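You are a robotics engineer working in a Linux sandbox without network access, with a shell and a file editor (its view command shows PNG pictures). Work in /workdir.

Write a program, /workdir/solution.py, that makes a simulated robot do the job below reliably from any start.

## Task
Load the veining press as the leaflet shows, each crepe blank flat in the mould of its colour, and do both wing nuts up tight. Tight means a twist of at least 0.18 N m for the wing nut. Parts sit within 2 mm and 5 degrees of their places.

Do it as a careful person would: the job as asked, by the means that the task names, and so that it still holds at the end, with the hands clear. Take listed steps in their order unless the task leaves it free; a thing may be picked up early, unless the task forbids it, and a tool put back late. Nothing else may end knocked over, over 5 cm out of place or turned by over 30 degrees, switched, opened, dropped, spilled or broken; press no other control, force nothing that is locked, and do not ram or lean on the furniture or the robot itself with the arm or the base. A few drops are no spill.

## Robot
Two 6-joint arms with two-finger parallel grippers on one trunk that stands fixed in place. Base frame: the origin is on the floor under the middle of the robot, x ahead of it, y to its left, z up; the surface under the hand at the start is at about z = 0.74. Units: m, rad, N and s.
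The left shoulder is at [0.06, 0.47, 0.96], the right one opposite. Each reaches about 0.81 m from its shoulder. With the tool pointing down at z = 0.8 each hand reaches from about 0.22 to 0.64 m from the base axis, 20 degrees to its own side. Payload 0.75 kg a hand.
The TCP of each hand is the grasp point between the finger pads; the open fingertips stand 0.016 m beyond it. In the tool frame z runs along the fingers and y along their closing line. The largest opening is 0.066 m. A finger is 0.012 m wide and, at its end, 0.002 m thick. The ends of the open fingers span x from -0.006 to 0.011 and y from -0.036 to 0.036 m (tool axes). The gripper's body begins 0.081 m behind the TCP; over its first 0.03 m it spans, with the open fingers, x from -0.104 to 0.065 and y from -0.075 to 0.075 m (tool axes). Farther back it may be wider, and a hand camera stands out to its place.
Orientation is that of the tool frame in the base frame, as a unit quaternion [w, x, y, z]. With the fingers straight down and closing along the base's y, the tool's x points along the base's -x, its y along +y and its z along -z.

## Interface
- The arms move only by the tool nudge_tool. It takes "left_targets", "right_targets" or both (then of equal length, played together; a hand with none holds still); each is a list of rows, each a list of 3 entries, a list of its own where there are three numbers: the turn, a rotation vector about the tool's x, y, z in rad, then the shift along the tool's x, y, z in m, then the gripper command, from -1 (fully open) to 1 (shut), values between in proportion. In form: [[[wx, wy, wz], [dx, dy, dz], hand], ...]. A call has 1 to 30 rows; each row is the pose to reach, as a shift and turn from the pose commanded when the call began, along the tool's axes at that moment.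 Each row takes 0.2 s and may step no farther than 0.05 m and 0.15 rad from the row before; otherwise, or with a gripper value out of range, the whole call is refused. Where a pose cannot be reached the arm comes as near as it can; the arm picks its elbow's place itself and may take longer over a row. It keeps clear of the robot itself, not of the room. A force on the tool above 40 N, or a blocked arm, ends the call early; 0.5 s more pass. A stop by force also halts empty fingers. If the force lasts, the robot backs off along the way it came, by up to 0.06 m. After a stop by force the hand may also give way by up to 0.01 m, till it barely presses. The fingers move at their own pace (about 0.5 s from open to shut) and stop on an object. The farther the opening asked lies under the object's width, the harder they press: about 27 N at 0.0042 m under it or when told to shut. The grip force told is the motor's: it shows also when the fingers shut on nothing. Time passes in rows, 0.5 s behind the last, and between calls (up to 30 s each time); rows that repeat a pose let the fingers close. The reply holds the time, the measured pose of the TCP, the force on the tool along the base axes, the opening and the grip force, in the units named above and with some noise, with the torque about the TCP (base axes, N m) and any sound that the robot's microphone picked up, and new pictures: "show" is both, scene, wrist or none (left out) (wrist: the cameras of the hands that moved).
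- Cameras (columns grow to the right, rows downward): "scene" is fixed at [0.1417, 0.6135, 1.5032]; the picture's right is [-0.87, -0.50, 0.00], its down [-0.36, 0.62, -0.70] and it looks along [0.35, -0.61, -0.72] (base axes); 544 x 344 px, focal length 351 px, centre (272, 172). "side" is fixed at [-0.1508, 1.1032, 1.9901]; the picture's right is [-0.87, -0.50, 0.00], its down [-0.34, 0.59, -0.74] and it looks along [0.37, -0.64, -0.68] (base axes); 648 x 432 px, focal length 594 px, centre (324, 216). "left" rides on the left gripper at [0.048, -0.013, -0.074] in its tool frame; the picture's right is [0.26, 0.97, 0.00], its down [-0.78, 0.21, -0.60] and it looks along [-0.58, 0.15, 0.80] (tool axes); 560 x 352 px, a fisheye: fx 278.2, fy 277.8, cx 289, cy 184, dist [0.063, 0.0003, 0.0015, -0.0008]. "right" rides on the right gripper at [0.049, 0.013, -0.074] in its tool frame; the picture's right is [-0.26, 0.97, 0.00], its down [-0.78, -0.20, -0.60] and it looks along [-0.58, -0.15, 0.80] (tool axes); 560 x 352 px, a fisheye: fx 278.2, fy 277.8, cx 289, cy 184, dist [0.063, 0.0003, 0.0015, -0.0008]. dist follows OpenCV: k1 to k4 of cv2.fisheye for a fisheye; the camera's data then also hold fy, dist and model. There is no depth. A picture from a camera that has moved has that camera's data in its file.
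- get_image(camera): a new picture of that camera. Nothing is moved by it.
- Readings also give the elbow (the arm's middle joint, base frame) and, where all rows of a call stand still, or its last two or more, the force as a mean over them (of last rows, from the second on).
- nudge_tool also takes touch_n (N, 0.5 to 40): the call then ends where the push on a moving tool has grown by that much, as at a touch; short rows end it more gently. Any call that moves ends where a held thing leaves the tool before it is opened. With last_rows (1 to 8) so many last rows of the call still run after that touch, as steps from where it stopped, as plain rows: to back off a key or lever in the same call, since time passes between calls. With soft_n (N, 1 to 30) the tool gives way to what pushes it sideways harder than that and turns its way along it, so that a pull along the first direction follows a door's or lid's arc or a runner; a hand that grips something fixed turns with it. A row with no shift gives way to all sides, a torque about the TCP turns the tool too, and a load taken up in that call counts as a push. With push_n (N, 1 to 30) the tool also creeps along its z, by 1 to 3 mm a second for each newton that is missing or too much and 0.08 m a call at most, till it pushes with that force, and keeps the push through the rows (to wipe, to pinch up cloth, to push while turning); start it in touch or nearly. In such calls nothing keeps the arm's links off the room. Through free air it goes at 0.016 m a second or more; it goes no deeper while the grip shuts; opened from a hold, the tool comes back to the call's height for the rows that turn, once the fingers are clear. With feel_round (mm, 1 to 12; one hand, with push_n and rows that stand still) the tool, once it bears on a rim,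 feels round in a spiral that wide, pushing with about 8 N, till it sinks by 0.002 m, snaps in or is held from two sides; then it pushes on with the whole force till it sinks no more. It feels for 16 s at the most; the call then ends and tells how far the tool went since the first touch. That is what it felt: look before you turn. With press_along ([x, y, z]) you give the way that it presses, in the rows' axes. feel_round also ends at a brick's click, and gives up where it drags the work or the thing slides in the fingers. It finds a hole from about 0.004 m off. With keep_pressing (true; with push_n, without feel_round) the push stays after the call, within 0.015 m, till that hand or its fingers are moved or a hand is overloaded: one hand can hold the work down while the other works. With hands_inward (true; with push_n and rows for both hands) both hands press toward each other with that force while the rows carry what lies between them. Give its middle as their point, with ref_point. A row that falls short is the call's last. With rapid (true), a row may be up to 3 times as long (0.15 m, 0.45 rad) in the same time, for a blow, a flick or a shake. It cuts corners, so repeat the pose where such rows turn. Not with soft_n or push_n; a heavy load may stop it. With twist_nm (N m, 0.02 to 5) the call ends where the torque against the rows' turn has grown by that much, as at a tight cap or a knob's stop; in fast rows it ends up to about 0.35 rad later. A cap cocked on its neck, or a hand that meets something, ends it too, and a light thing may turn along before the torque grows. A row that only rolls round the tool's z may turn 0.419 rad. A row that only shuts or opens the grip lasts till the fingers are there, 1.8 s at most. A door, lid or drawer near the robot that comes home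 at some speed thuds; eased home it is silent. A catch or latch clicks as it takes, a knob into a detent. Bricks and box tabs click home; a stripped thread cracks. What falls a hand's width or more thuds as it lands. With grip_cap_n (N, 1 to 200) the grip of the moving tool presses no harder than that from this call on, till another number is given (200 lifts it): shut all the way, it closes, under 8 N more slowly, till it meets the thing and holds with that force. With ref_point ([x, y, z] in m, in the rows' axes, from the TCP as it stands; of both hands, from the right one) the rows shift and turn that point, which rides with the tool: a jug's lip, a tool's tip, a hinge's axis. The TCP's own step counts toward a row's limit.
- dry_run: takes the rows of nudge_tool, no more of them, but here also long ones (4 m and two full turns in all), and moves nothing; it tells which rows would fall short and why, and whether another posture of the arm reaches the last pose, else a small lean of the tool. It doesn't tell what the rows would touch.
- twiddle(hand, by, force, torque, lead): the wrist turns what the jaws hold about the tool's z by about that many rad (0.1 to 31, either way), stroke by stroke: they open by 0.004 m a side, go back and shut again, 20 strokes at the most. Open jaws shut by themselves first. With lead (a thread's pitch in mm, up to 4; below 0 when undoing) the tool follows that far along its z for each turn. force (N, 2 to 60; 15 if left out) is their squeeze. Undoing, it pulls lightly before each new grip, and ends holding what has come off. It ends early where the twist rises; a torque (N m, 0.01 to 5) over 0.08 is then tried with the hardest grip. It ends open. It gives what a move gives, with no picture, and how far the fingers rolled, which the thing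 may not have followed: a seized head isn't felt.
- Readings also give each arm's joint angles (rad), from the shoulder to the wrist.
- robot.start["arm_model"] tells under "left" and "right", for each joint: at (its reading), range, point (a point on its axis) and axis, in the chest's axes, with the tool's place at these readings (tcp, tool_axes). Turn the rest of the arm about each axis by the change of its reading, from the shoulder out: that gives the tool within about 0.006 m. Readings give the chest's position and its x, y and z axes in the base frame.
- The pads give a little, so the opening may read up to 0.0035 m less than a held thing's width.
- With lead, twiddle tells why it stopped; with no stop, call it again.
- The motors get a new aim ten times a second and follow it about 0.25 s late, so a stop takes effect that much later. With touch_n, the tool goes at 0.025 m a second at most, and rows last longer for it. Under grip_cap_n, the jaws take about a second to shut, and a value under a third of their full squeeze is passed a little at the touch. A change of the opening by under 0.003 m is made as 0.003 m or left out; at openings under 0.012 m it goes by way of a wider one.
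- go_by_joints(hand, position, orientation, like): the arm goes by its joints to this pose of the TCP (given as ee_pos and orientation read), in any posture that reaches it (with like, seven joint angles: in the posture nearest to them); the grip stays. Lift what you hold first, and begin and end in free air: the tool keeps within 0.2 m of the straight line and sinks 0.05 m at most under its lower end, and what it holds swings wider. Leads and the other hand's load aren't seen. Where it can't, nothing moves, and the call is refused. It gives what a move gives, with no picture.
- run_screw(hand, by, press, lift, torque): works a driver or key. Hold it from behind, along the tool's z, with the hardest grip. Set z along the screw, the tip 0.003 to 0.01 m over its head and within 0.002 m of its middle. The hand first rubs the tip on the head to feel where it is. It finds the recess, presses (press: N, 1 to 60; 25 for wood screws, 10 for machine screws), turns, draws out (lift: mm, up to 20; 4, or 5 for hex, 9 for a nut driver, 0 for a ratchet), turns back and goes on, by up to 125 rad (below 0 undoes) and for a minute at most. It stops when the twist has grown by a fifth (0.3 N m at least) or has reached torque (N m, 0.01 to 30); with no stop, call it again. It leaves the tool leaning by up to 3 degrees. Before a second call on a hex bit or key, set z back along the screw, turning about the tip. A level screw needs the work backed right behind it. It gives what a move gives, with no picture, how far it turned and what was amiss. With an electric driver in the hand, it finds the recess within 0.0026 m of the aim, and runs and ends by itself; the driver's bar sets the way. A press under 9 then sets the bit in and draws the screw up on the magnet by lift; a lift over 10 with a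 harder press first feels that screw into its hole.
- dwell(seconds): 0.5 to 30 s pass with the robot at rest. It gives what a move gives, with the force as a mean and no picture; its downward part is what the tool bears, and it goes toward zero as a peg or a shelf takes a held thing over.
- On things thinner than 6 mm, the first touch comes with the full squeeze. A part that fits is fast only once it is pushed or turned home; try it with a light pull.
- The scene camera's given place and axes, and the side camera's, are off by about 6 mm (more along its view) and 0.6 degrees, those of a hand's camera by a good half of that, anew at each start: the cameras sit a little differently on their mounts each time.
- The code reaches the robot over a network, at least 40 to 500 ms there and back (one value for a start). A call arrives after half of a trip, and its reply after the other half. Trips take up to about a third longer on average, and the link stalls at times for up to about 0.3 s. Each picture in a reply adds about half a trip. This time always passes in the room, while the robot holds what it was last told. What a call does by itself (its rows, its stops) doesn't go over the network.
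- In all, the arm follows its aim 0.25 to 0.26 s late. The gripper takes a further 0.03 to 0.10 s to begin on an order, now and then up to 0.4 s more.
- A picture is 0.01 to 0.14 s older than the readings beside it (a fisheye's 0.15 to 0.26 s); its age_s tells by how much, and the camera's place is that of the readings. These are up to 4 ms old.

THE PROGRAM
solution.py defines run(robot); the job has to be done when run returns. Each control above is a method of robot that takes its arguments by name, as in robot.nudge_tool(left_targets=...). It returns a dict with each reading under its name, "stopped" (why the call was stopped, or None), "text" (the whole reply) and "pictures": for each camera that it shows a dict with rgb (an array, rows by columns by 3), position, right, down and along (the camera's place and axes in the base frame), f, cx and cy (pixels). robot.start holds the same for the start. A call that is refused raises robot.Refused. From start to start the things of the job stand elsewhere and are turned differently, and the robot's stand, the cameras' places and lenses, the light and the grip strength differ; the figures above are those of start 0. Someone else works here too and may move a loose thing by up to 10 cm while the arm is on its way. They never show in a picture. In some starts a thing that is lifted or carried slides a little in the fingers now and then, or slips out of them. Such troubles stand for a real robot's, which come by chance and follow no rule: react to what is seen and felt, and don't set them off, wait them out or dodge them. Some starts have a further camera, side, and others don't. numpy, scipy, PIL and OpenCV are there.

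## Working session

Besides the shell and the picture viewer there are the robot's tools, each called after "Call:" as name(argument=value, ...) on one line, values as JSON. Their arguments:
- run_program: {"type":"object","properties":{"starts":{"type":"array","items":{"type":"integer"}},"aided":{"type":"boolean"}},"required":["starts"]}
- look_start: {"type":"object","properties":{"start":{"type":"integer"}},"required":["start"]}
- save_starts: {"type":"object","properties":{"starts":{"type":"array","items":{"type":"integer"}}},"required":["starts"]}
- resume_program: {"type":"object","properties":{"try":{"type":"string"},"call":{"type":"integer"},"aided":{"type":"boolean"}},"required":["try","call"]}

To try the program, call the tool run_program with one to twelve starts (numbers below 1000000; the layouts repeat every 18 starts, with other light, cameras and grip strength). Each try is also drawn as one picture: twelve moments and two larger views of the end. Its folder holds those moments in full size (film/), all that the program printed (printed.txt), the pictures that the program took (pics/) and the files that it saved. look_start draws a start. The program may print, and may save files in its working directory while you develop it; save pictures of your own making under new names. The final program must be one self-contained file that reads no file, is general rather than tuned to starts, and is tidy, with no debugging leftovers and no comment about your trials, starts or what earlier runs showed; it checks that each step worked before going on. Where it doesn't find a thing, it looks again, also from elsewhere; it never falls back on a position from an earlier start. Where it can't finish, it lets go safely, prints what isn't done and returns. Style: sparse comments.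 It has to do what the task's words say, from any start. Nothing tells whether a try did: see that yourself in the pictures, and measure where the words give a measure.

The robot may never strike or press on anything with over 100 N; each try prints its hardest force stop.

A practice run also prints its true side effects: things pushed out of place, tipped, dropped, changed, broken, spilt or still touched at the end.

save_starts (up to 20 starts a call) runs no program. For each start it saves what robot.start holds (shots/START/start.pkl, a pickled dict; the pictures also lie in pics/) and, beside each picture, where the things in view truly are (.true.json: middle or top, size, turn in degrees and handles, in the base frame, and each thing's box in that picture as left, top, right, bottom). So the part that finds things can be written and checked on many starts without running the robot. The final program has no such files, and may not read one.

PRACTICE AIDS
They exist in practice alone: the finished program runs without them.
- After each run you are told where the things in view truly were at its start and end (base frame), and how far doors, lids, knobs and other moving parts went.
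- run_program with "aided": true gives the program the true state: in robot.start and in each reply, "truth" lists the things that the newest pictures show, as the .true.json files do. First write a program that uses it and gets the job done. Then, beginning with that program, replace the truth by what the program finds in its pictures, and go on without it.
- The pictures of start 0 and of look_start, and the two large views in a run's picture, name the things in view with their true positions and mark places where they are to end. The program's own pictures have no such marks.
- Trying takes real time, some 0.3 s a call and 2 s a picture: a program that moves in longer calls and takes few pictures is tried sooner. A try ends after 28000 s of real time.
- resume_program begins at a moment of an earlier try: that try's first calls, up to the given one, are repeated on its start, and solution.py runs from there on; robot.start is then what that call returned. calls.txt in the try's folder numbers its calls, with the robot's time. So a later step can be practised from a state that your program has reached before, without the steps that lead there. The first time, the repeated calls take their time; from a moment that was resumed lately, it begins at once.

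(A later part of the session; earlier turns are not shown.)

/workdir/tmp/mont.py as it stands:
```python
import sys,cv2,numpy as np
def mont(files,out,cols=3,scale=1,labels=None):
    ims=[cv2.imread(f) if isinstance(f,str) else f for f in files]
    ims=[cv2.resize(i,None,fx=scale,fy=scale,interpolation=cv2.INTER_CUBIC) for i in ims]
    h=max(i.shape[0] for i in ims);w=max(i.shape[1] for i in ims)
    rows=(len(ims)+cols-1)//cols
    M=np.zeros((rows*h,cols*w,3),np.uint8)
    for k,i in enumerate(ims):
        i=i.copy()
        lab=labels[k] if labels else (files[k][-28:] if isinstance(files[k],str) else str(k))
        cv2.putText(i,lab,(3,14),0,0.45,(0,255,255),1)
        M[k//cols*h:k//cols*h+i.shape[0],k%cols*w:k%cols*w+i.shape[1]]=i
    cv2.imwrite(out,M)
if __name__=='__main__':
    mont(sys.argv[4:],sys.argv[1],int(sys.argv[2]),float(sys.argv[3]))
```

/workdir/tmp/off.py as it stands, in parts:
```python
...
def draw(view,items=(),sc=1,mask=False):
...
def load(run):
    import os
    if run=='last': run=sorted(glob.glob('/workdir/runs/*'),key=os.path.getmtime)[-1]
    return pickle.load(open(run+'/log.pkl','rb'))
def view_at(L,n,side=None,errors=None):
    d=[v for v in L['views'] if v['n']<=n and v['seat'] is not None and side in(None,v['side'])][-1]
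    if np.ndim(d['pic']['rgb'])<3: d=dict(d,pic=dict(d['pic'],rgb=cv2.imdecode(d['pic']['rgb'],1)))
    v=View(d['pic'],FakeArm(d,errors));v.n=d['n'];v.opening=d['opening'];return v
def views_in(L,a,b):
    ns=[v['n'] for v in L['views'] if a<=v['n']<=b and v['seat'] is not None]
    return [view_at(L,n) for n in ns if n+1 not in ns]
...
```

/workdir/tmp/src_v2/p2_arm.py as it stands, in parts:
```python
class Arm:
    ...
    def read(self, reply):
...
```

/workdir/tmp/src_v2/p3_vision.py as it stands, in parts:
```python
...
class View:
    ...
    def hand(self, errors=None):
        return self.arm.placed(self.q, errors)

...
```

Call:
run_program(starts=[19,23,28,32,33,24,21,27], aided=true)

```text
start 19: the program ran to its end; ended at 2810 s after 1559 calls; force stops 0; side effects: none; picture: runs/075_start19/film.png
truly, at the start (base frame, m): veining press base middle [0.535, 0.102, 0.788], turned -11.0 degrees; leaf mould middle [0.564, 0.377, 0.773], turned -86.0 degrees; wired leaf blank middle [0.682, -0.205, 0.767], turned -90.0 degrees; petal mould middle [0.413, 0.366, 0.773], turned -86.0 degrees; wired petal blank middle [0.617, -0.205, 0.767], turned -90.0 degrees; cover mould middle [0.64, 0.383, 0.773], turned -86.0 degrees; pressure plate middle [0.488, 0.371, 0.773], turned -86.0 degrees; thick washer middle [0.481, -0.146, 0.767], turned -90.0 degrees; thick washer middle [0.482, -0.266, 0.767], turned -90.0 degrees; wing nut middle [0.532, -0.089, 0.75], turned 25.0 degrees; wing nut middle [0.51, -0.302, 0.766], turned -11.0 degrees; blank board middle [0.582, -0.205, 0.755], turned -90.0 degrees; mould board middle [0.526, 0.374, 0.753], turned -86.0 degrees; blue linen napkin middle [0.527, -0.51, 0.76], its own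 corners [[0.514, -0.512, 0.741], [0.455, -0.566, 0.741], [0.544, -0.542, 0.787], [0.643, -0.487, 0.741]], 16% lying open
truly, at the end (base frame, m): veining press base middle [0.314, -0.05, 0.788], turned 36.0 degrees; leaf mould middle [0.313, -0.05, 0.769], turned -144.0 degrees; wired leaf blank middle [0.314, -0.049, 0.773], turned -143.0 degrees; petal mould middle [0.314, -0.05, 0.783], turned 36.0 degrees; wired petal blank middle [0.312, -0.051, 0.787], turned -144.0 degrees; cover mould middle [0.314, -0.051, 0.797], turned 36.0 degrees; pressure plate middle [0.313, -0.05, 0.811], turned 36.0 degrees; thick washer middle [0.367, -0.012, 0.819], turned 33.0 degrees; thick washer middle [0.261, -0.089, 0.819], turned 54.0 degrees; wing nut middle [0.26, -0.089, 0.831], turned -3.0 degrees; wing nut middle [0.367, -0.011, 0.831], turned -15.0 degrees; mould board middle [0.528, 0.372, 0.753], turned -85.0 degrees; blue linen napkin middle [0.527, -0.51, 0.76], its own corners [[0.514, -0.512, 0.741], [0.455, -0.566, 0.741], [0.544, -0.542, 0.787], [0.643, -0.487, 0.741]], 16% lying open; blank board middle [0.577, -0.205, 0.755], turned -93.0 degrees; yellow t-shirt middle [0.568, 0.668, 0.775], its own corners (two of the hem, then the upper outer ends) [[0.628, 0.693, 0.741], [0.578, 0.646, 0.741], [0.464, 0.68, 0.742], [0.544, 0.708, 0.741]], the middle of its top edge [0.553, 0.689, 0.817], 17% lying open
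Trouble: the left arm was stopped on its way
Trouble: the right arm was stopped on its way
Trouble: the right arm was stopped on its way
Trouble: the left arm was stopped on its way
Trouble: the left arm was stopped on its way
Trouble: the right arm was stopped on its way
Trouble: the right arm was stopped on its way
Trouble: the right arm was stopped on its way
Done.

start 23: the program ran to its end; ended at 2991 s after 1563 calls; force stops 0; side effects: none; picture: runs/075_start23/film.png
truly, at the start (base frame, m): veining press base middle [0.492, -0.022, 0.788], turned -95.0 degrees; leaf mould middle [0.554, 0.249, 0.773], turned -87.0 degrees; wired leaf blank middle [0.681, -0.3, 0.767], turned -93.0 degrees; petal mould middle [0.402, 0.241, 0.773], turned -87.0 degrees; wired petal blank middle [0.616, -0.297, 0.767], turned -93.0 degrees; cover mould middle [0.63, 0.253, 0.773], turned -87.0 degrees; pressure plate middle [0.478, 0.245, 0.773], turned -87.0 degrees; thick washer middle [0.483, -0.231, 0.767], turned -93.0 degrees; thick washer middle [0.478, -0.351, 0.767], turned -93.0 degrees; wing nut middle [0.598, -0.45, 0.748], turned -142.0 degrees; wing nut middle [0.526, -0.377, 0.766], turned -41.0 degrees; blank board middle [0.581, -0.296, 0.755], turned -93.0 degrees; blue linen napkin middle [0.527, -0.61, 0.76], its own corners [[0.514, -0.612, 0.741], [0.455, -0.666, 0.741], [0.544, -0.642, 0.787], [0.643, -0.587, 0.741]], 16% lying open; mould board middle [0.516, 0.247, 0.753], turned -87.0 degrees
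truly, at the end (base frame, m): veining press base middle [0.302, -0.019, 0.788], turned -28.0 degrees; leaf mould middle [0.302, -0.019, 0.769], turned 152.0 degrees; wired leaf blank middle [0.302, -0.019, 0.773], turned -28.0 degrees; petal mould middle [0.302, -0.019, 0.783], turned 152.0 degrees; cover mould middle [0.302, -0.02, 0.797], turned -28.0 degrees; pressure plate middle [0.302, -0.018, 0.811], turned 152.0 degrees; thick washer middle [0.244, 0.012, 0.819], turned 58.0 degrees; thick washer middle [0.361, -0.049, 0.819], turned 109.0 degrees; wing nut middle [0.244, 0.012, 0.831], turned -7.0 degrees; wing nut middle [0.361, -0.05, 0.831], turned -7.0 degrees; mould board middle [0.516, 0.247, 0.753], turned -87.0 degrees; blank board middle [0.579, -0.297, 0.755], turned -98.0 degrees; yellow t-shirt middle [0.568, 0.568, 0.775], its own corners (two of the hem, then the upper outer ends) [[0.628, 0.593, 0.741], [0.578, 0.546, 0.741], [0.464, 0.58, 0.742], [0.544, 0.608, 0.741]], the middle of its top edge [0.553, 0.589, 0.817], 17% lying open; blue linen napkin middle [0.527, -0.61, 0.76], its own corners [[0.514, -0.612, 0.741], [0.455, -0.666, 0.741], [0.544, -0.642, 0.787], [0.643, -0.587, 0.741]], 16% lying open
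Trouble: the right arm was stopped on its way
Trouble: the left arm was stopped on its way
Trouble: the left arm was stopped on its way
Trouble: the cover mould is not in the fingers as it was
Trouble: the left arm was stopped on its way
Trouble: the pressure plate is no longer where it was
Trouble: the right arm was stopped on its way
Trouble: the right arm was stopped on its way
Trouble: the right arm was stopped on its way
Trouble: the right arm was stopped on its way
Done.

start 28: the program ran to its end; ended at 4703 s after 2159 calls; force stops 1, the hardest at 40 N; side effects: none; picture: runs/075_start28/film.png
truly, at the start (base frame, m): veining press base middle [0.612, 0.074, 0.788], turned 66.0 degrees; leaf mould middle [0.555, 0.358, 0.773], turned -109.0 degrees; wired leaf blank middle [0.685, -0.205, 0.767], turned -90.0 degrees; petal mould middle [0.412, 0.408, 0.773], turned -109.0 degrees; wired petal blank middle [0.62, -0.205, 0.767], turned -90.0 degrees; cover mould middle [0.627, 0.333, 0.773], turned -109.0 degrees; pressure plate middle [0.484, 0.383, 0.773], turned -109.0 degrees; thick washer middle [0.485, -0.145, 0.767], turned -90.0 degrees; thick washer middle [0.485, -0.265, 0.767], turned -90.0 degrees; wing nut middle [0.593, -0.347, 0.748], turned -122.0 degrees; wing nut middle [0.55, -0.265, 0.768], turned -90.0 degrees; mould board middle [0.519, 0.371, 0.753], turned -109.0 degrees; blank board middle [0.585, -0.205, 0.755], turned -90.0 degrees
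truly, at the end (base frame, m): veining press base middle [0.316, -0.038, 0.788], turned 20.0 degrees; leaf mould middle [0.316, -0.039, 0.769], turned -160.0 degrees; wired leaf blank middle [0.316, -0.038, 0.773], turned 21.0 degrees; petal mould middle [0.316, -0.037, 0.783], turned -160.0 degrees; wired petal blank middle [0.316, -0.037, 0.787], turned 20.0 degrees; cover mould middle [0.316, -0.037, 0.797], turned -160.0 degrees; pressure plate middle [0.316, -0.037, 0.811], turned -160.0 degrees; thick washer middle [0.333, -0.028, 0.829], turned -26.0 degrees; thick washer middle [0.493, -0.288, 0.767], turned -79.0 degrees; wing nut middle [0.593, -0.347, 0.748], turned -122.0 degrees; wing nut middle [0.556, -0.275, 0.768], turned -78.0 degrees; mould board middle [0.523, 0.368, 0.753], turned -109.0 degrees; blue linen napkin middle [0.527, -0.51, 0.76], its own corners [[0.515, -0.512, 0.741], [0.455, -0.566, 0.741], [0.544, -0.542, 0.787], [0.643, -0.487, 0.741]], 16% lying open; blank board middle [0.579, -0.21, 0.755], turned -79.0 degrees; yellow t-shirt middle [0.568, 0.668, 0.775], its own corners (two of the hem, then the upper outer ends) [[0.628, 0.693, 0.741], [0.577, 0.646, 0.741], [0.464, 0.68, 0.742], [0.544, 0.708, 0.741]], the middle of its top edge [0.552, 0.689, 0.817], 17% lying open
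Trouble: the left arm was stopped on its way
Trouble: the right arm was stopped on its way
Trouble: the left arm was stopped on its way
Trouble: the right arm was stopped on its way
Trouble: the washer is not in the fingers as it was
Trouble: the right arm was stopped on its way
Trouble: the washer was not found
Trouble: the washer was not found
Trouble: the washer can't be reached as it lies
Trouble: the washer was not found
Trouble: the washer was not found
Trouble: the washer was not found
Trouble: the washer was not found
Trouble: the washer was not found
Trouble: the washer was not found
Not done: first washer, second washer, first wing nut, second wing nut, check of the first wing nut

start 32: the program ran to its end; ended at 3403 s after 1608 calls; force stops 0; side effects: none; picture: runs/075_start32/film.png
truly, at the start (base frame, m): veining press base middle [0.562, -0.062, 0.788], turned 88.0 degrees; leaf mould middle [0.565, 0.248, 0.773], turned -101.0 degrees; wired leaf blank middle [0.685, -0.305, 0.767], turned -90.0 degrees; petal mould middle [0.416, 0.276, 0.773], turned -101.0 degrees; wired petal blank middle [0.62, -0.305, 0.767], turned -90.0 degrees; cover mould middle [0.64, 0.234, 0.773], turned -101.0 degrees; pressure plate middle [0.491, 0.262, 0.773], turned -101.0 degrees; thick washer middle [0.485, -0.245, 0.767], turned -90.0 degrees; thick washer middle [0.485, -0.365, 0.767], turned -90.0 degrees; wing nut middle [0.521, -0.435, 0.748], turned -18.0 degrees; wing nut middle [0.55, -0.365, 0.768], turned -90.0 degrees; blank board middle [0.585, -0.305, 0.755], turned -90.0 degrees; blue linen napkin middle [0.527, -0.61, 0.76], its own corners [[0.514, -0.612, 0.741], [0.455, -0.666, 0.741], [0.544, -0.642, 0.787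], [0.643, -0.587, 0.741]], 16% lying open; mould board middle [0.528, 0.255, 0.753], turned -101.0 degrees
truly, at the end (base frame, m): veining press base middle [0.307, -0.019, 0.788], turned 155.0 degrees; leaf mould middle [0.307, -0.019, 0.769], turned 154.0 degrees; wired leaf blank middle [0.307, -0.018, 0.773], turned -25.0 degrees; petal mould middle [0.307, -0.019, 0.783], turned 154.0 degrees; wired petal blank middle [0.307, -0.019, 0.787], turned -25.0 degrees; cover mould middle [0.307, -0.019, 0.797], turned 154.0 degrees; pressure plate middle [0.308, -0.019, 0.811], turned 155.0 degrees; thick washer middle [0.248, 0.01, 0.819], turned 67.0 degrees; thick washer middle [0.367, -0.047, 0.819], turned 40.0 degrees; wing nut middle [0.367, -0.047, 0.831], turned -11.0 degrees; wing nut middle [0.248, 0.009, 0.831], turned -177.0 degrees; mould board middle [0.528, 0.255, 0.753], turned -101.0 degrees; yellow t-shirt middle [0.568, 0.568, 0.775], its own corners (two of the hem, then the upper outer ends) [[0.628, 0.593, 0.741], [0.578, 0.546, 0.741], [0.464, 0.58, 0.742], [0.544, 0.608, 0.741]], the middle of its top edge [0.553, 0.589, 0.817], 17% lying open; blank board middle [0.579, -0.307, 0.755], turned -87.0 degrees; blue linen napkin middle [0.527, -0.61, 0.76], its own corners [[0.514, -0.612, 0.741], [0.455, -0.666, 0.741], [0.544, -0.642, 0.787], [0.643, -0.587, 0.741]], 16% lying open
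Trouble: the left arm was stopped on its way
Trouble: the right arm was stopped on its way
Trouble: the right arm was stopped on its way
Trouble: the left arm was stopped on its way
Trouble: the left arm was stopped on its way
Trouble: the right arm was stopped on its way
Trouble: the fingers missed the wing nut
Trouble: the right arm was stopped on its way
Done.

start 33: the program ran to its end; ended at 2755 s after 1286 calls; force stops 0; side effects: none; picture: runs/075_start33/film.png
truly, at the start (base frame, m): veining press base middle [0.572, 0.102, 0.788], turned 16.0 degrees; leaf mould middle [0.56, 0.353, 0.773], turned -71.0 degrees; wired leaf blank middle [0.685, -0.195, 0.767], turned -87.0 degrees; petal mould middle [0.417, 0.302, 0.773], turned -71.0 degrees; wired petal blank middle [0.62, -0.198, 0.767], turned -87.0 degrees; cover mould middle [0.632, 0.378, 0.773], turned -71.0 degrees; pressure plate middle [0.489, 0.328, 0.773], turned -71.0 degrees; thick washer middle [0.483, -0.145, 0.767], turned -87.0 degrees; thick washer middle [0.488, -0.265, 0.767], turned -87.0 degrees; wing nut middle [0.538, -0.315, 0.752], turned -166.0 degrees; wing nut middle [0.539, -0.238, 0.766], turned -163.0 degrees; blank board middle [0.585, -0.2, 0.755], turned -87.0 degrees
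truly, at the end (base frame, m): veining press base middle [0.315, -0.048, 0.788], turned 22.0 degrees; leaf mould middle [0.316, -0.047, 0.769], turned 22.0 degrees; wired leaf blank middle [0.317, -0.047, 0.773], turned 22.0 degrees; petal mould middle [0.315, -0.048, 0.783], turned 22.0 degrees; wired petal blank middle [0.315, -0.048, 0.787], turned 22.0 degrees; cover mould middle [0.315, -0.048, 0.797], turned 22.0 degrees; pressure plate middle [0.315, -0.048, 0.811], turned 22.0 degrees; thick washer middle [0.377, -0.023, 0.819], turned 15.0 degrees; thick washer middle [0.255, -0.072, 0.819], turned 56.0 degrees; wing nut middle [0.376, -0.023, 0.831], turned -19.0 degrees; wing nut middle [0.254, -0.072, 0.831], turned 0.0 degrees; mould board middle [0.525, 0.34, 0.753], turned -71.0 degrees; blue linen napkin middle [0.527, -0.51, 0.76], its own corners [[0.514, -0.512, 0.741], [0.455, -0.566, 0.741], [0.544, -0.542, 0.787], [0.643, -0.487, 0.741]], 16% lying open; blank board middle [0.578, -0.194, 0.755], turned -90.0 degrees; yellow t-shirt middle [0.568, 0.668, 0.775], its own corners (two of the hem, then the upper outer ends) [[0.628, 0.693, 0.741], [0.578, 0.646, 0.741], [0.464, 0.68, 0.742], [0.544, 0.708, 0.741]], the middle of its top edge [0.553, 0.689, 0.817], 17% lying open
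Trouble: the left arm was stopped on its way
Trouble: the left arm was stopped on its way
Trouble: the right arm was stopped on its way
Trouble: the pressure plate is not in the fingers as it was
Trouble: the right arm was stopped on its way
Trouble: the right arm was stopped on its way
Done.

start 24: the program ran to its end; ended at 2819 s after 1606 calls; force stops 0; side effects: none; picture: runs/075_start24/film.png
truly, at the start (base frame, m): veining press base middle [0.506, -0.053, 0.788], turned -166.0 degrees; leaf mould middle [0.571, 0.263, 0.773], turned -76.0 degrees; wired leaf blank middle [0.684, -0.303, 0.767], turned -93.0 degrees; petal mould middle [0.424, 0.225, 0.773], turned -76.0 degrees; wired petal blank middle [0.619, -0.3, 0.767], turned -93.0 degrees; cover mould middle [0.645, 0.281, 0.773], turned -76.0 degrees; pressure plate middle [0.497, 0.244, 0.773], turned -76.0 degrees; thick washer middle [0.487, -0.234, 0.767], turned -93.0 degrees; thick washer middle [0.481, -0.354, 0.767], turned -93.0 degrees; wing nut middle [0.615, -0.173, 0.748], turned -40.0 degrees; wing nut middle [0.531, -0.396, 0.766], turned 170.0 degrees; blank board middle [0.584, -0.298, 0.755], turned -93.0 degrees; mould board middle [0.534, 0.253, 0.753], turned -76.0 degrees; blue linen napkin middle [0.527, -0.61, 0.76], its own corners [[0.514, -0.612, 0.741], [0.455, -0.666, 0.741], [0.544, -0.642, 0.787], [0.643, -0.587, 0.741]], 16% lying open
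truly, at the end (base frame, m): veining press base middle [0.307, -0.026, 0.788], turned 173.0 degrees; leaf mould middle [0.307, -0.025, 0.769], turned 173.0 degrees; wired leaf blank middle [0.307, -0.026, 0.773], turned -7.0 degrees; petal mould middle [0.307, -0.025, 0.783], turned -7.0 degrees; wired petal blank middle [0.307, -0.025, 0.787], turned -7.0 degrees; cover mould middle [0.307, -0.025, 0.797], turned -7.0 degrees; pressure plate middle [0.307, -0.025, 0.811], turned 173.0 degrees; thick washer middle [0.242, -0.017, 0.819], turned 72.0 degrees; thick washer middle [0.372, -0.034, 0.819], turned 53.0 degrees; wing nut middle [0.242, -0.017, 0.831], turned -24.0 degrees; wing nut middle [0.373, -0.034, 0.831], turned -26.0 degrees; mould board middle [0.533, 0.251, 0.753], turned -75.0 degrees; yellow t-shirt middle [0.568, 0.568, 0.775], its own corners (two of the hem, then the upper outer ends) [[0.628, 0.593, 0.741], [0.578, 0.546, 0.741], [0.464, 0.58, 0.742], [0.544, 0.608, 0.741]], the middle of its top edge [0.553, 0.589, 0.817], 17% lying open; blue linen napkin middle [0.527, -0.61, 0.76], its own corners [[0.514, -0.612, 0.741], [0.455, -0.666, 0.741], [0.544, -0.642, 0.787], [0.643, -0.587, 0.741]], 16% lying open; blank board middle [0.581, -0.298, 0.755], turned -96.0 degrees
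Trouble: the right arm was stopped on its way
Trouble: the left arm was stopped on its way
Trouble: the petal mould does not lie on the stack
Trouble: the right arm was stopped on its way
Trouble: the left arm was stopped on its way
Trouble: the left arm was stopped on its way
Trouble: the right arm was stopped on its way
Trouble: the right arm was stopped on its way
Done.

start 21: the program ran to its end; ended at 3779 s after 2036 calls; force stops 0; side effects: none; picture: runs/075_start21/film.png
truly, at the start (base frame, m): veining press base middle [0.501, -0.02, 0.788], turned -9.0 degrees; leaf mould middle [0.571, 0.293, 0.773], turned -73.0 degrees; wired leaf blank middle [0.687, -0.331, 0.767], turned -92.0 degrees; petal mould middle [0.426, 0.248, 0.773], turned -73.0 degrees; wired petal blank middle [0.623, -0.329, 0.767], turned -92.0 degrees; cover mould middle [0.644, 0.316, 0.773], turned -73.0 degrees; pressure plate middle [0.499, 0.271, 0.773], turned -73.0 degrees; thick washer middle [0.489, -0.265, 0.767], turned -92.0 degrees; thick washer middle [0.486, -0.385, 0.767], turned -92.0 degrees; wing nut middle [0.619, -0.454, 0.748], turned 7.0 degrees; wing nut middle [0.556, -0.352, 0.766], turned -143.0 degrees; mould board middle [0.535, 0.282, 0.753], turned -73.0 degrees; blank board middle [0.588, -0.328, 0.755], turned -92.0 degrees
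truly, at the end (base frame, m): veining press base middle [0.294, -0.038, 0.788], turned 5.0 degrees; leaf mould middle [0.295, -0.039, 0.769], turned -175.0 degrees; wired leaf blank middle [0.294, -0.039, 0.773], turned 5.0 degrees; petal mould middle [0.294, -0.037, 0.783], turned -175.0 degrees; wired petal blank middle [0.293, -0.038, 0.787], turned 4.0 degrees; cover mould middle [0.295, -0.039, 0.797], turned -175.0 degrees; pressure plate middle [0.294, -0.038, 0.811], turned -175.0 degrees; thick washer middle [0.359, -0.032, 0.819], turned 28.0 degrees; thick washer middle [0.229, -0.045, 0.819], turned 68.0 degrees; wing nut middle [0.36, -0.032, 0.831], turned 99.0 degrees; wing nut middle [0.228, -0.044, 0.831], turned -8.0 degrees; mould board middle [0.535, 0.282, 0.753], turned -73.0 degrees; yellow t-shirt middle [0.568, 0.568, 0.775], its own corners (two of the hem, then the upper outer ends) [[0.628, 0.593, 0.741], [0.578, 0.546, 0.741], [0.464, 0.58, 0.742], [0.544, 0.608, 0.741]], the middle of its top edge [0.552, 0.589, 0.817], 17% lying open; blue linen napkin middle [0.527, -0.61, 0.76], its own corners [[0.515, -0.612, 0.741], [0.455, -0.666, 0.741], [0.544, -0.642, 0.787], [0.643, -0.587, 0.741]], 16% lying open; blank board middle [0.583, -0.326, 0.755], turned -92.0 degrees
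Trouble: the right arm was stopped on its way
Trouble: the fingers missed the leaf blank
Trouble: the right arm was stopped on its way
Trouble: the left arm was stopped on its way
Trouble: the right arm was stopped on its way
Trouble: the right arm was stopped on its way
Trouble: the left arm was stopped on its way
Trouble: the right arm was stopped on its way
Trouble: the wing nut is not in the fingers as it was
Trouble: the wing nut is not in the fingers as it was
Done.

start 27: the program ran to its end; ended at 2589 s after 1438 calls; force stops 0; side effects: none; picture: runs/075_start27/film.png
truly, at the start (base frame, m): veining press base middle [0.526, 0.013, 0.788], turned -151.0 degrees; leaf mould middle [0.56, 0.256, 0.773], turned -96.0 degrees; wired leaf blank middle [0.678, -0.264, 0.767], turned -92.0 degrees; petal mould middle [0.409, 0.273, 0.773], turned -96.0 degrees; wired petal blank middle [0.613, -0.262, 0.767], turned -92.0 degrees; cover mould middle [0.636, 0.248, 0.773], turned -96.0 degrees; pressure plate middle [0.485, 0.264, 0.773], turned -96.0 degrees; thick washer middle [0.48, -0.198, 0.767], turned -92.0 degrees; thick washer middle [0.476, -0.318, 0.767], turned -92.0 degrees; wing nut middle [0.679, -0.136, 0.747], turned -23.0 degrees; wing nut middle [0.556, -0.337, 0.766], turned -55.0 degrees; blank board middle [0.578, -0.261, 0.755], turned -92.0 degrees; mould board middle [0.523, 0.26, 0.753], turned -96.0 degrees
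truly, at the end (base frame, m): veining press base middle [0.312, -0.033, 0.788], turned -170.0 degrees; leaf mould middle [0.312, -0.034, 0.769], turned 10.0 degrees; wired leaf blank middle [0.312, -0.033, 0.773], turned 9.0 degrees; petal mould middle [0.312, -0.033, 0.783], turned -170.0 degrees; wired petal blank middle [0.312, -0.033, 0.787], turned 10.0 degrees; cover mould middle [0.312, -0.032, 0.797], turned -170.0 degrees; pressure plate middle [0.311, -0.034, 0.811], turned -170.0 degrees; thick washer middle [0.377, -0.022, 0.819], turned 60.0 degrees; thick washer middle [0.247, -0.045, 0.819], turned 132.0 degrees; wing nut middle [0.247, -0.044, 0.831], turned -177.0 degrees; wing nut middle [0.377, -0.022, 0.831], turned -8.0 degrees; blue linen napkin middle [0.527, -0.56, 0.76], its own corners [[0.514, -0.562, 0.741], [0.455, -0.616, 0.741], [0.544, -0.592, 0.787], [0.643, -0.537, 0.741]], 16% lying open; mould board middle [0.523, 0.26, 0.753], turned -96.0 degrees; blank board middle [0.572, -0.262, 0.755], turned -87.0 degrees; yellow t-shirt middle [0.568, 0.618, 0.775], its own corners (two of the hem, then the upper outer ends) [[0.628, 0.643, 0.741], [0.578, 0.596, 0.741], [0.464, 0.63, 0.742], [0.544, 0.658, 0.741]], the middle of its top edge [0.553, 0.639, 0.817], 17% lying open
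Trouble: the left arm was stopped on its way
Trouble: the right arm was stopped on its way
Trouble: the left arm was stopped on its way
Trouble: the right arm was stopped on its way
Trouble: the cover mould is not in the fingers as it was
Trouble: the right arm was stopped on its way
Trouble: the right arm was stopped on its way
Trouble: the fingers missed the wing nut
Trouble: the right arm was stopped on its way
Done.
```

```bash
cd /workdir; grep -n "stack_plate_pressure" runs/075_start28/dbg.txt; awk '/stack_plate_pressure/{f=1} f' runs/075_start28/dbg.txt | cut -c1-190 | head -90
```

```text
132:1530 #791 == stack_plate_pressure_plate OK
1530 #791 == stack_plate_pressure_plate OK
1545 #796 measure right washer -> (379.8 -211.6 766.8 yaw -66.9 tilt 0.6 roll 0)
1545 #796 pick right washer at (379.8 -211.6 766.8 yaw -66.9 tilt 0.6 roll 0) toolz [ 0.01  0.   -1.  ] tooly [0.92 0.39 0.01] seat [ 0.   0.  13.5]
1558 #804    held washer m 0.96 moved [-1.13  0.15 -0.   -1.75 -2.23 -0.03]
1558 #804    picked open 22.8 vs plan [-1.15 -0.05  1.   -1.53 -2.21 -0.05]
1565 #807 >> DROPPED washer0 row 6 hand (311.8 -22.6 908.6 yaw 141.5 tilt 159.2 roll -15) opening 0.0
1565 #808 TRUTH [('thick washer', [369.0, -80.0, 741.0], -73.0, 0), ('thick washer', [423.0, -327.0, 767.0], -72.0, 0)]
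1566 #809 !! TROUBLE the right arm was stopped on its way
1571 #813 recover right -> None
1582 #818 measure_leaning right washer -> None
1582 #818 measure right washer -> None
1616 #832 measure_leaning right washer -> (364.1 -78.4 740.5 yaw -37.9 tilt 1.3 roll 1)
1616 #832 measure right washer -> (364.1 -78.4 740.5 yaw -37.9 tilt 1.3 roll 1)
1616 #832 find right washer -> (364.1 -78.4 740.5 yaw -37.9 tilt 1.3 roll 1)
1616 #832 pick right washer at (364.1 -78.4 740.0 yaw -37.9 tilt 0.0 roll 0) toolz [ 0.  0. -1.] tooly [-0.96 -0.26  0.  ] seat [ 0.  0. 17.]
1639 #844    held washer m 0.91 moved [-0.27 -0.98 -0.    1.35 -3.03  0.03]
1639 #844    picked open 23.3 vs plan [-0.41  0.02 -0.14  0.88 -3.11 -0.13]
1647 #846    held washer m 0.93 moved [ 0.85  0.19 -1.32 -0.95  2.92 -0.03]
1651 #848 locate_press right (310.8 -35.3 740.0 yaw 20.5 tilt 0.0 roll 0) moved [0.16 1.11 0.17] strain 0.004
1671 #863    hover miss 0.39
1674 #865    held washer m 0.90 moved [ 0.55 -0.07 -0.07  0.68 25.24 -0.12]
1676 #867    held washer m 0.98 moved [-0.45  0.13 -0.   -0.89 -7.71  0.31]
1691 #880    hover miss 0.82
1695 #883    held: LOST
1695 #883 !! TROUBLE the washer is not in the fingers as it was
1702 #887    held: LOST
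1711 #889    held: LOST
1711 #889 measure right pressure plate -> (310.5 -36.1 804.0 yaw 19.9 tilt 0.0 roll 0)
1711 #889 locate_top right (310.5 -36.1 740.0 yaw 19.9 tilt 0.0 roll 0) moved [-0.32 -0.82 -0.54] strain 0.005
1724 #895 put_aside right -> None
1725 #896 recover right -> None
1750 #909 measure_leaning right washer -> None
1750 #909 measure right washer -> None
1781 #920 measure_leaning right washer -> None
1781 #920 measure right washer -> None
1807 #931   STOP right stopped in row 7 (right hand): the force on the tool passed its limit at 40 N (the readings are from after the stop); the commanded pose is now the measured one
1808 #932 measure_leaning right washer TROUBLE the right arm was stopped on its way
1808 #932 measure right washer TROUBLE the right arm was stopped on its way
1808 #932 find right washer TROUBLE the right arm was stopped on its way
1808 #932 !! TROUBLE the right arm was stopped on its way
1811 #935 recover right -> None
1822 #940 measure_leaning right washer -> None
1822 #940 measure right washer -> None
1856 #955 measure_leaning right washer -> None
1856 #955 measure right washer -> None
1865 #959 measure_leaning right washer -> None
1865 #959 measure right washer -> None
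1878 #964 measure_leaning right washer -> None
1878 #964 measure right washer -> None
1919 #981 measure_leaning right washer -> None
1919 #981 measure right washer -> None
1932 #986 measure_leaning right washer -> None
1932 #986 measure right washer -> None
1946 #990 measure_leaning right washer -> None
1946 #990 measure right washer -> None
1955 #995 measure_leaning right washer -> None
1955 #995 measure right washer -> None
1970 #1001 find right washer TROUBLE the washer was not found
1982 #1006 measure_leaning left washer -> None
1982 #1006 measure left washer -> None
2013 #1019 measure_leaning left washer -> None
2013 #1019 measure left washer -> None
2024 #1023 measure_leaning left washer -> None
2024 #1023 measure left washer -> None
2035 #1028 measure_leaning left washer -> None
2035 #1028 measure left washer -> None
2064 #1043 measure_leaning left washer -> None
2064 #1043 measure left washer -> None
2080 #1049 measure_leaning left washer -> None
2080 #1049 measure left washer -> None
2090 #1053 measure_leaning left washer -> None
2090 #1053 measure left washer -> None
2117 #1063 measure_leaning left washer -> None
2117 #1063 measure left washer -> None
2126 #1067 measure_leaning left washer -> None
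2126 #1067 measure left washer -> None
2134 #1072 measure_leaning left washer -> None
2134 #1072 measure left washer -> None
2134 #1072 find left washer TROUBLE the washer was not found
2134 #1072 !! TROUBLE the washer was not found
2138 #1075 recover left -> None
2151 #1080 measure_leaning right washer -> None
2151 #1080 measure right washer -> None
2175 #1091 measure_leaning right washer -> None
2175 #1091 measure right washer -> None
2188 #1096 measure_leaning right washer -> None
2188 #1096 measure right washer -> None
2206 #1102 measure_leaning right washer -> None
2206 #1102 measure right washer -> None
2218 #1107 measure_leaning right washer -> None
```

View /workdir/runs/075_start28/film.png

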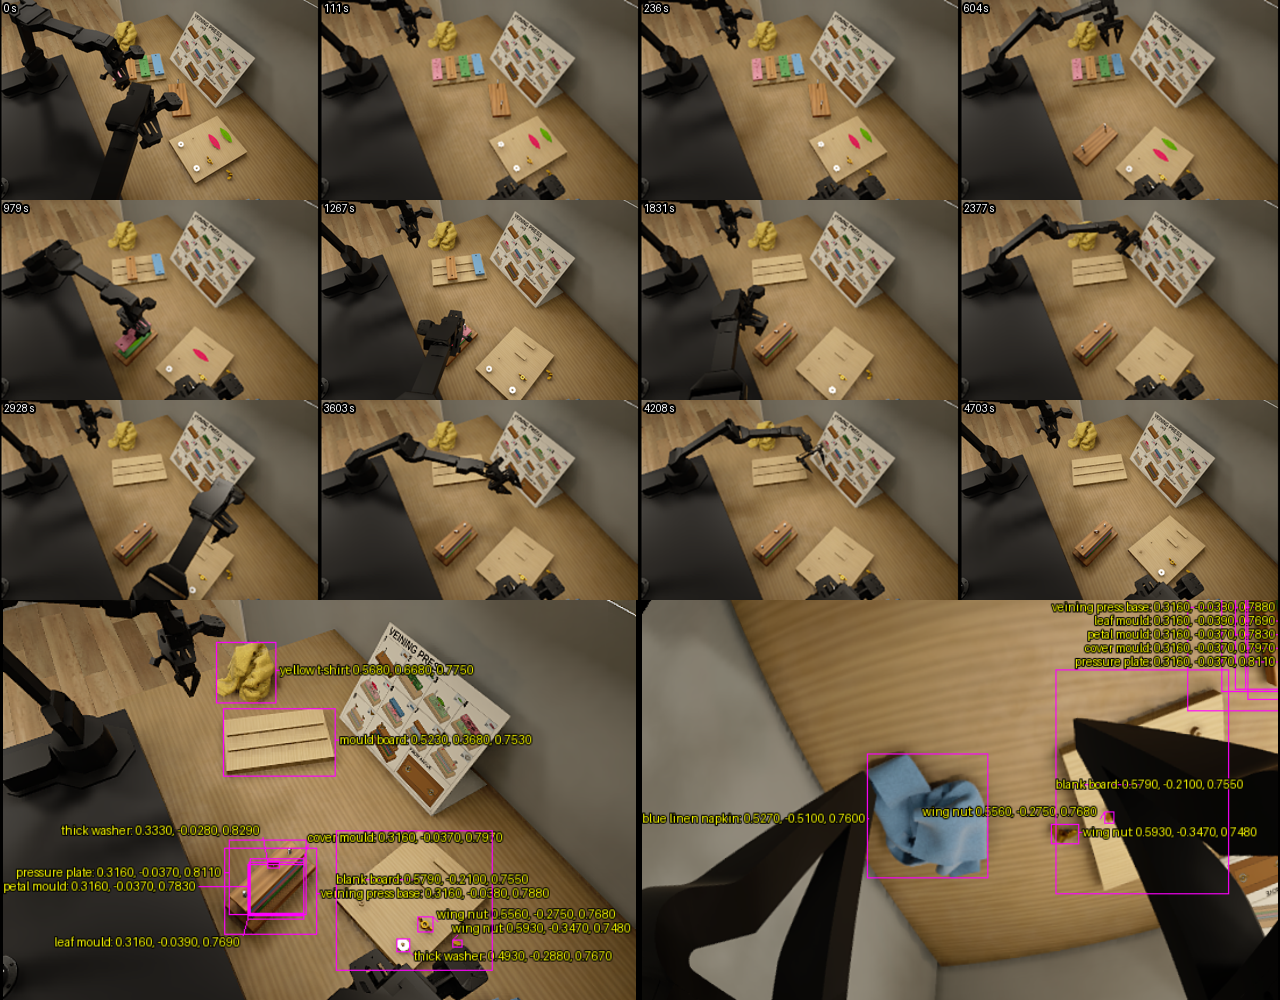

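```bash
cd /workdir && grep -n -B6 -A3 "can't be reached" runs/075_start28/dbg.txt | cut -c1-190; cat > tmp/a3.py <<'EOF'
exec(open('tmp/off.py').read())
L=load('runs/075_start28')
vs=[view_at(L,n) for n in (846,849,851,865,867,883,887)]+views_in(L,897,910)
print([v.n for v in vs])
ims=[draw(v,[],1) for v in vs][:12]
while len(ims)%3: ims.append(0*ims[0])
cv2.imwrite('tmp/a.png',np.vstack([np.hstack(ims[i:i+3]) for i in range(0,len(ims),3)]))
EOF
python3 tmp/a3.py; sed -n 292,392p src/p3_vision.py
```

```text
289-2867 #1387 measure_leaning left washer -> None
290-2867 #1387 measure left washer -> None
291-2890 #1396 measure_leaning left washer -> (749.5 -45.2 746.1 yaw -88.7 tilt 7.3 roll 7)
292-2890 #1396 measure left washer -> (749.5 -45.2 746.1 yaw -88.7 tilt 7.3 roll 7)
293-2890 #1396 find left washer -> (749.5 -45.2 746.1 yaw -88.7 tilt 7.3 roll 7)
294-2890 #1396 free washer -> False
295:2890 #1396 !! TROUBLE the washer can't be reached as it lies
296-2894 #1399 recover left -> None
297-2912 #1405 measure_leaning right washer -> None
298-2912 #1405 measure right washer -> None
[846, 848, 850, 865, 867, 883, 887, 897, 899, 901, 904, 907, 909]


def held_pose(shape, view, seat):
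    """Where a held thing is, also if it has slid or tipped between the pads; None if it isn't seen there."""
    best, middle, axes = (0, None), np.array([0, 0, FINGERTIP - 0.005]), view.hand()[:3, :3]
    if shape.colour in SHINY:
        gap = view.arm.opening / 2 - 0.003
        view.paint(apply(view.hand(), list(itertools.product((-0.025, 0.025), (-gap, gap), (0.005, 0.03)))), 1)
        tipping = 0.01 if shape in NUTS else 1
        spread = IN_HAND * [1, 1, 0.01, tipping, tipping, 1]
        pose, matched, _ = fit(shape, view.hand() @ seat, [view], spread, (10, 6, 3, 2, 1.5), axes)
        best = matched + 0.15, pose
    spins = (0, 0.3, -0.3, 0.6, -0.6) if shape in NUTS else (0,)
    slides = itertools.product((0, 0.003, -0.003, 0.007, -0.006), (0, 0.004, -0.004), (0, 1, -1, 2, -2, 4, -4), spins)
    for down, along, tip, spin in sorted(slides, key=lambda s: abs(np.array(s)) @ [1, 1, 0.002, 0.01])[:140]:
        if best[0] > (0.78 if shape in NUTS else 0.87):
            break
        guess = shifted(turned(seat, np.array([0, tip * 0.004 / shape.length, spin]), middle), (along, 0, down))
        pose, matched, seen = fit(shape, view.hand() @ guess, [view], IN_HAND, (6, 3, 2, 1.5), axes)
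        if matched > best[0] and seen > 0.25 and (shape.colour in SHINY or coloured(shape, pose, view) > 0.5):
            best = matched, pose
    return best[1] if best[0] > 0.6 else None


def candidates(shape, view, near, radius, count=3):
    """Level poses within a radius of a point where the view shows a patch of the shape's size and colour."""
    cell = shape.length / 60 + 0.0004
    rim_width = max(0.008, 3 * cell)
    half = int((np.hypot(shape.length, shape.width) / 2 + rim_width) / cell) + 1
    steps = np.arange(-int(radius / cell) - half, int(radius / cell) + half + 1) * cell
    grid = np.dstack([*np.meshgrid(near[0] + steps, near[1] + steps), np.full((len(steps),) * 2, near[2])])
    pixels = view.project(grid + shape.height / 2 * Z)
    votes = (2 * sample(view.likeness(shape.colour), pixels) - 1) * (sample(view.clear, pixels) > 0.99)
    scores, yaws = [], np.arange(0, shape.period + 1e-6, np.pi / 40)
    for yaw in yaws:
        inside = np.zeros((2 * half + 1,) * 2, np.uint8)
        corners = shape.outline @ turn(yaw * Z)[:2, :2].T / cell + half
        cv2.fillPoly(inside, [np.round(16 * corners).astype(np.int32)], 1, shift=4)
        around = (cv2.distanceTransform(1 - inside, cv2.DIST_L2, 3) <= rim_width / cell) - inside
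        kernel = (inside / inside.sum() - 0.6 * around / around.sum()).astype(np.float32)
        scores.append(cv2.filter2D(votes.astype(np.float32), -1, kernel, borderType=cv2.BORDER_CONSTANT))
    best, which = np.max(scores, 0), np.argmax(scores, 0)
    best[(np.linalg.norm(grid - near, axis=2) > radius) | (best < cv2.dilate(best, np.ones((9, 9), np.uint8)))] = -1
    poses = []
    for _ in range(count):
        spot = np.unravel_index(np.argmax(best), best.shape)
        if best[spot] < 0.5:
            break
        poses.append(flat(*grid[spot], yaws[which[spot]]))
        best[np.linalg.norm(grid - grid[spot], axis=2) < 0.6 * shape.width] = -1
    return poses


def detect(shape, view, near, radius, spread=NEARLY_LEVEL):
    """Poses of the shape in one view, the most certain first."""
    results = []
    for guess in candidates(shape, view, near, radius):
        away = unit((guess[:3, 3] - view.place()[:3, 3]) * [1, 1, 0])
        best = (0.5, None)
        for shift in (0 * away, away, -away, guess[:3, 0], -guess[:3, 0], guess[:3, 1], -guess[:3, 1]):
            start = shifted(guess, 0.5 * max(shape.height, 0.004) * shift)
            pose, matched, seen = fit(shape, start, [view], spread, (8, 5, 3, 2, 1.5))
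            if matched > best[0] and seen > 0.4 and coloured(shape, pose, view) > 0.5:
                best = matched, pose
            if best[0] > 0.85:
                break
        if best[1] is not None:
            results.append((-best[0] - coloured(shape, best[1], view), best[1]))
    return cheapest_first(results)


def pose_in(shape, views, rough, spread=FREE):
    """The pose that several views show about at a rough one; None if there is none."""
    def better(best, guess):
        pose, matched, seen = fit(shape, guess, views, spread, (6, 3, 2, 1.5))
        good = matched > best[0] and seen > 0.4 and max(coloured(shape, pose, view) for view in views) > 0.5
        return (matched, pose) if good else best

    guesses = [like(pose, rough, shape) for view in views
               for pose in detect(shape, view, rough[:3, 3], 0.03, spread)[:2]]
    matched, pose = functools.reduce(better, [rough] + guesses, (0.5, None))
    if shape.length > 0.1 and matched < 0.85:
        slid = [(rough if pose is None else pose) @ frame(step * 0.005 * X) for step in (1, -1, 2, -2, 3, -3)]
        matched, pose = functools.reduce(better, slid, (matched, pose))
    return pose


def pose_near(shape, view, rough):
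    """The pose of a thing that has at most slid a little from a measured one; None if it isn't there."""
    spread = np.array([0.003, 0.003, 0.001 if shape.length > 0.1 else 1e-5, 0.003, 0.003, 0.03])
    pose, matched, _ = fit(shape, rough, [view], spread, (8, 5, 3, 2, 1.5))
    return pose if matched > 0.45 and (shape.colour in SHINY or coloured(shape, pose, view) > 0.5) else None


def bundle(arm, groups, scale):
    """Fits the arm's errors to groups [pose, sightings] of level things at rest."""
    size = len(ERROR_SPREAD)

    def level(k, x):
        dx, dy, dyaw = x[size + 3 * k:size + 3 * k + 3]
        return groups[k][0] @ flat(dx, dy, 0, dyaw)
```

View /workdir/tmp/a.png

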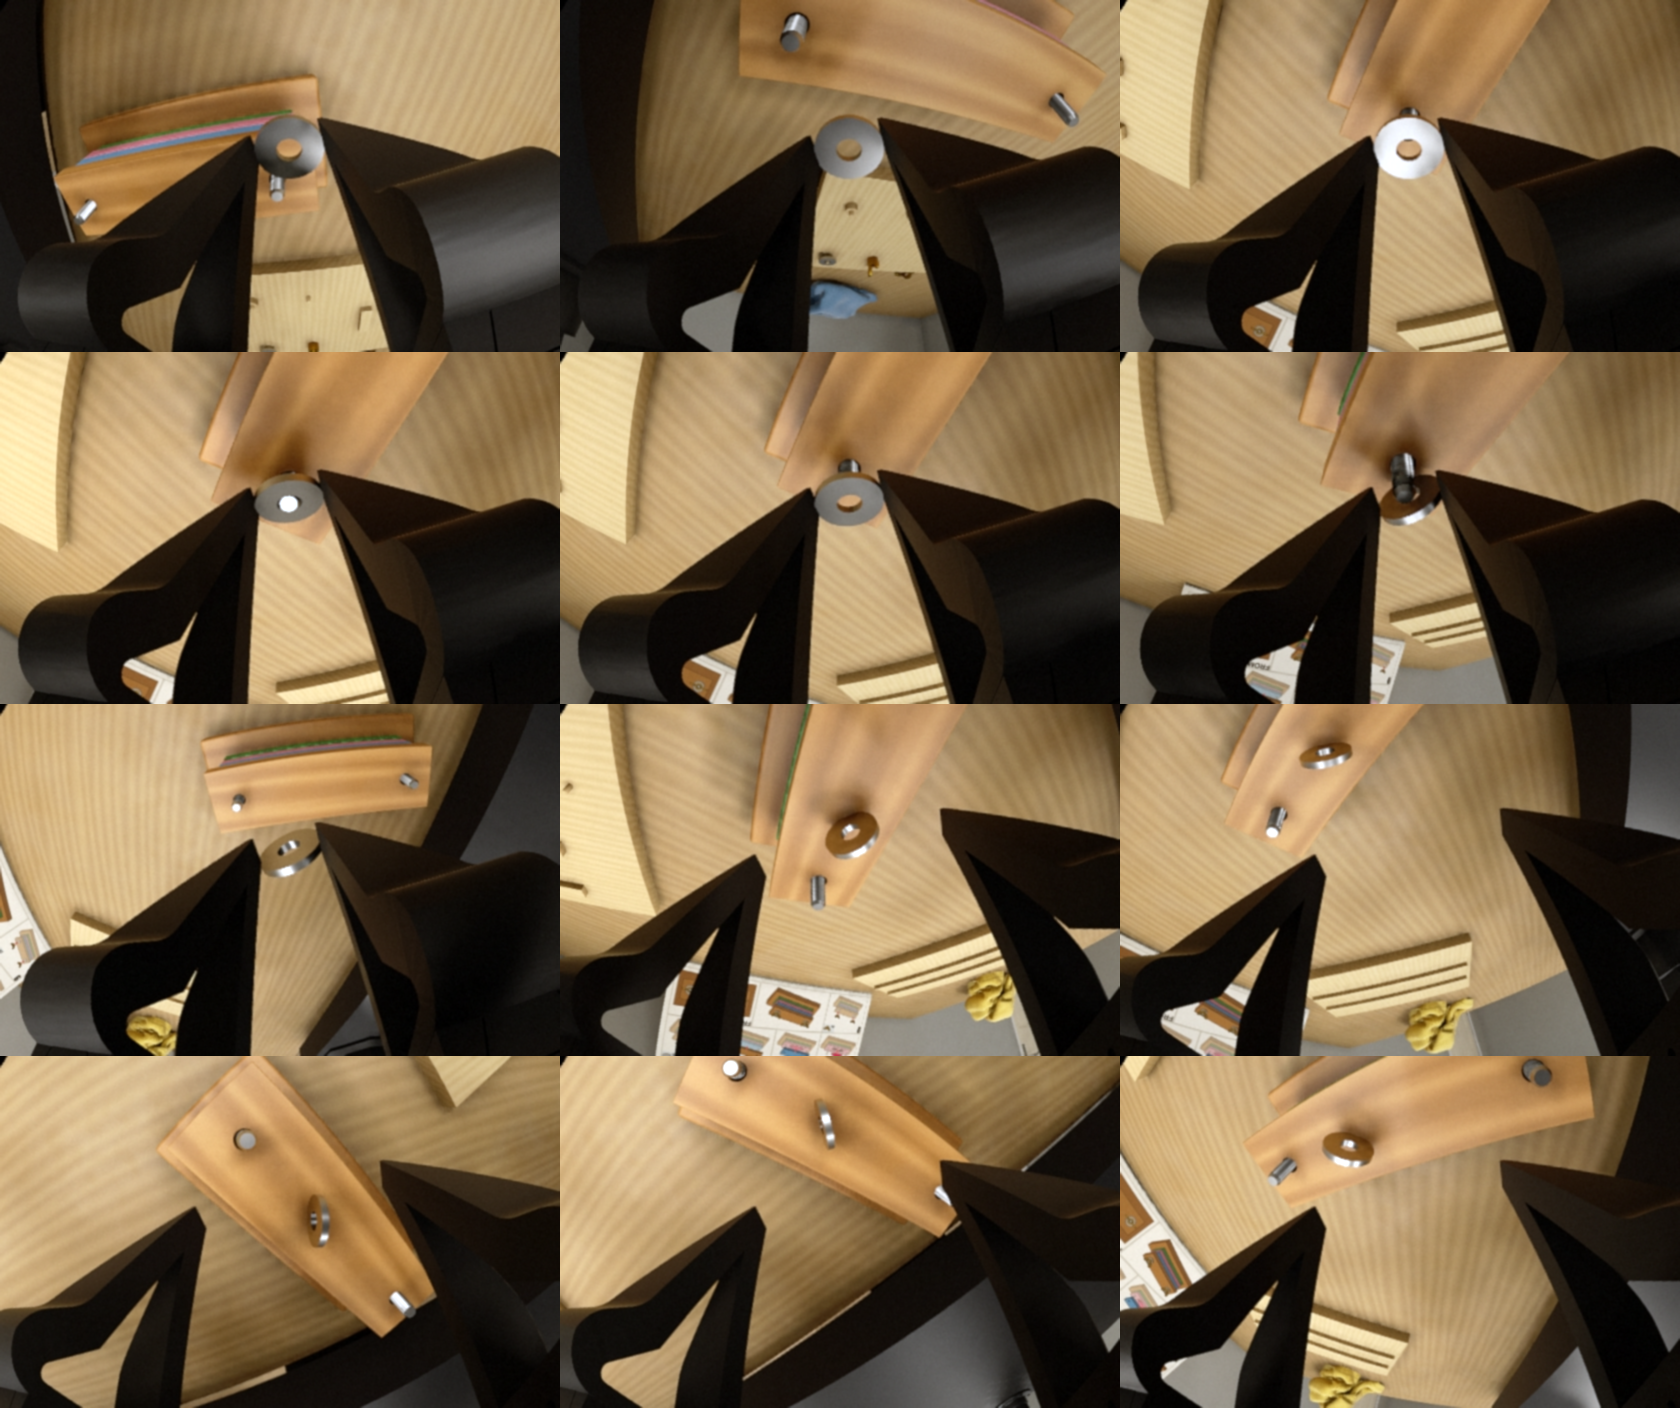

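```bash
cd /workdir && sed -n 925,936p runs/075_start28/calls.txt | cut -c1-260; cat > tmp/a3.py <<'EOF'
exec(open('tmp/off.py').read())
L=load('runs/075_start28')
vs=views_in(L,915,935)
for v in vs: print(v.n,v.q,v.hand()[:3,3],v.hand()[:3,2],v.hand()[:3,0])
ims=[draw(v,[],1) for v in vs][:6]
while len(ims)%3: ims.append(0*ims[0])
cv2.imwrite('tmp/a.png',np.vstack([np.hstack(ims[i:i+3]) for i in range(0,len(ims),3)]))
v=view_at(L,865);print(v.hand()[:3,3]*1e3, view_at(L,850).hand()[:3,3]*1e3)
EOF
python3 tmp/a3.py; grep -h "held washer" runs/07*/dbg.txt | awk '{print}' | cut -c1-120 | awk -F'[][]' '{n=split($2,a," "); if (a[4]>8||a[4]<-8||a[5]>8||a[5]<-8) print}'; grep -c "pick right washer" runs/07*/dbg.txt | tr '\n' ' '
```

```text
925 1793.3 s nudge_tool
926 1794.2 s nudge_tool
927 1796.7 s nudge_tool
928 1797.5 s nudge_tool
929 1798.5 s nudge_tool
930 1805.4 s nudge_tool
931 1807.3 s nudge_tool
932 1808.1 s go_by_joints
933 1809.2 s nudge_tool
934 1810.0 s go_by_joints
935 1811.0 s nudge_tool
936 1811.9 s nudge_tool
915 [0.43 0.41 1.28 0.04 1.34 1.22] [ 0.5  -0.26  0.98] [ 0.04  0.11 -0.99] [-0.67  0.74  0.05]
917 [-0.09  0.6   1.3  -0.11  1.25  1.33] [ 0.55 -0.53  0.88] [-0.05 -0.06 -1.  ] [-0.15  0.99 -0.05]
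920 [-0.22  0.42  1.62  0.25  0.88 -0.43] [ 0.54 -0.54  0.88] [ 0.25  0.18 -0.95] [-0.97 -0.01 -0.26]
923 [-0.22  0.54  1.41  0.14  1.25 -0.18] [ 0.52 -0.55  0.88] [-0.04  0.19 -0.98] [-0.99  0.11  0.07]
926 [-0.2   0.66  1.24  0.06  1.28 -1.88] [ 0.55 -0.56  0.86] [-0.04  0.12 -0.99] [ 0.06 -0.99 -0.12]
929 [-0.13  0.26  1.9  -0.21  0.87 -1.85] [ 0.45 -0.55  0.87] [ 0.08 -0.14 -0.99] [ 0.21 -0.97  0.15]
[372.8  -12.52 847.71] [371.86 -12.68 863.38]
1674 #865    held washer m 0.90 moved [ 0.55 -0.07 -0.07  0.68 25.24 -0.12]
runs/070_start21/dbg.txt:2 runs/070_start22/dbg.txt:2 runs/070_start23/dbg.txt:2 runs/070_start24/dbg.txt:2 runs/070_start27/dbg.txt:2 runs/070_start28/dbg.txt:2 runs/070_start32/dbg.txt:2 runs/070_start33/dbg.txt:2 runs/071_start33/dbg.txt:0 runs/072_start18/dbg.txt:2 runs/072_start19/dbg.txt:2 runs/072_start20/dbg.txt:2 runs/072_start25/dbg.txt:0 runs/072_start26/dbg.txt:2 runs/072_start29/dbg.txt:2 runs/072_start30/dbg.txt:2 runs/072_start31/dbg.txt:2 runs/073_start25/dbg.txt:0 runs/074_start25/dbg.txt:0 runs/075_start19/dbg.txt:3 runs/075_start21/dbg.txt:2 runs/075_start23/dbg.txt:4 runs/075_start24/dbg.txt:2 runs/075_start27/dbg.txt:3 runs/075_start28/dbg.txt:2 runs/075_start32/dbg.txt:2 runs/075_start33/dbg.txt:3 
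```

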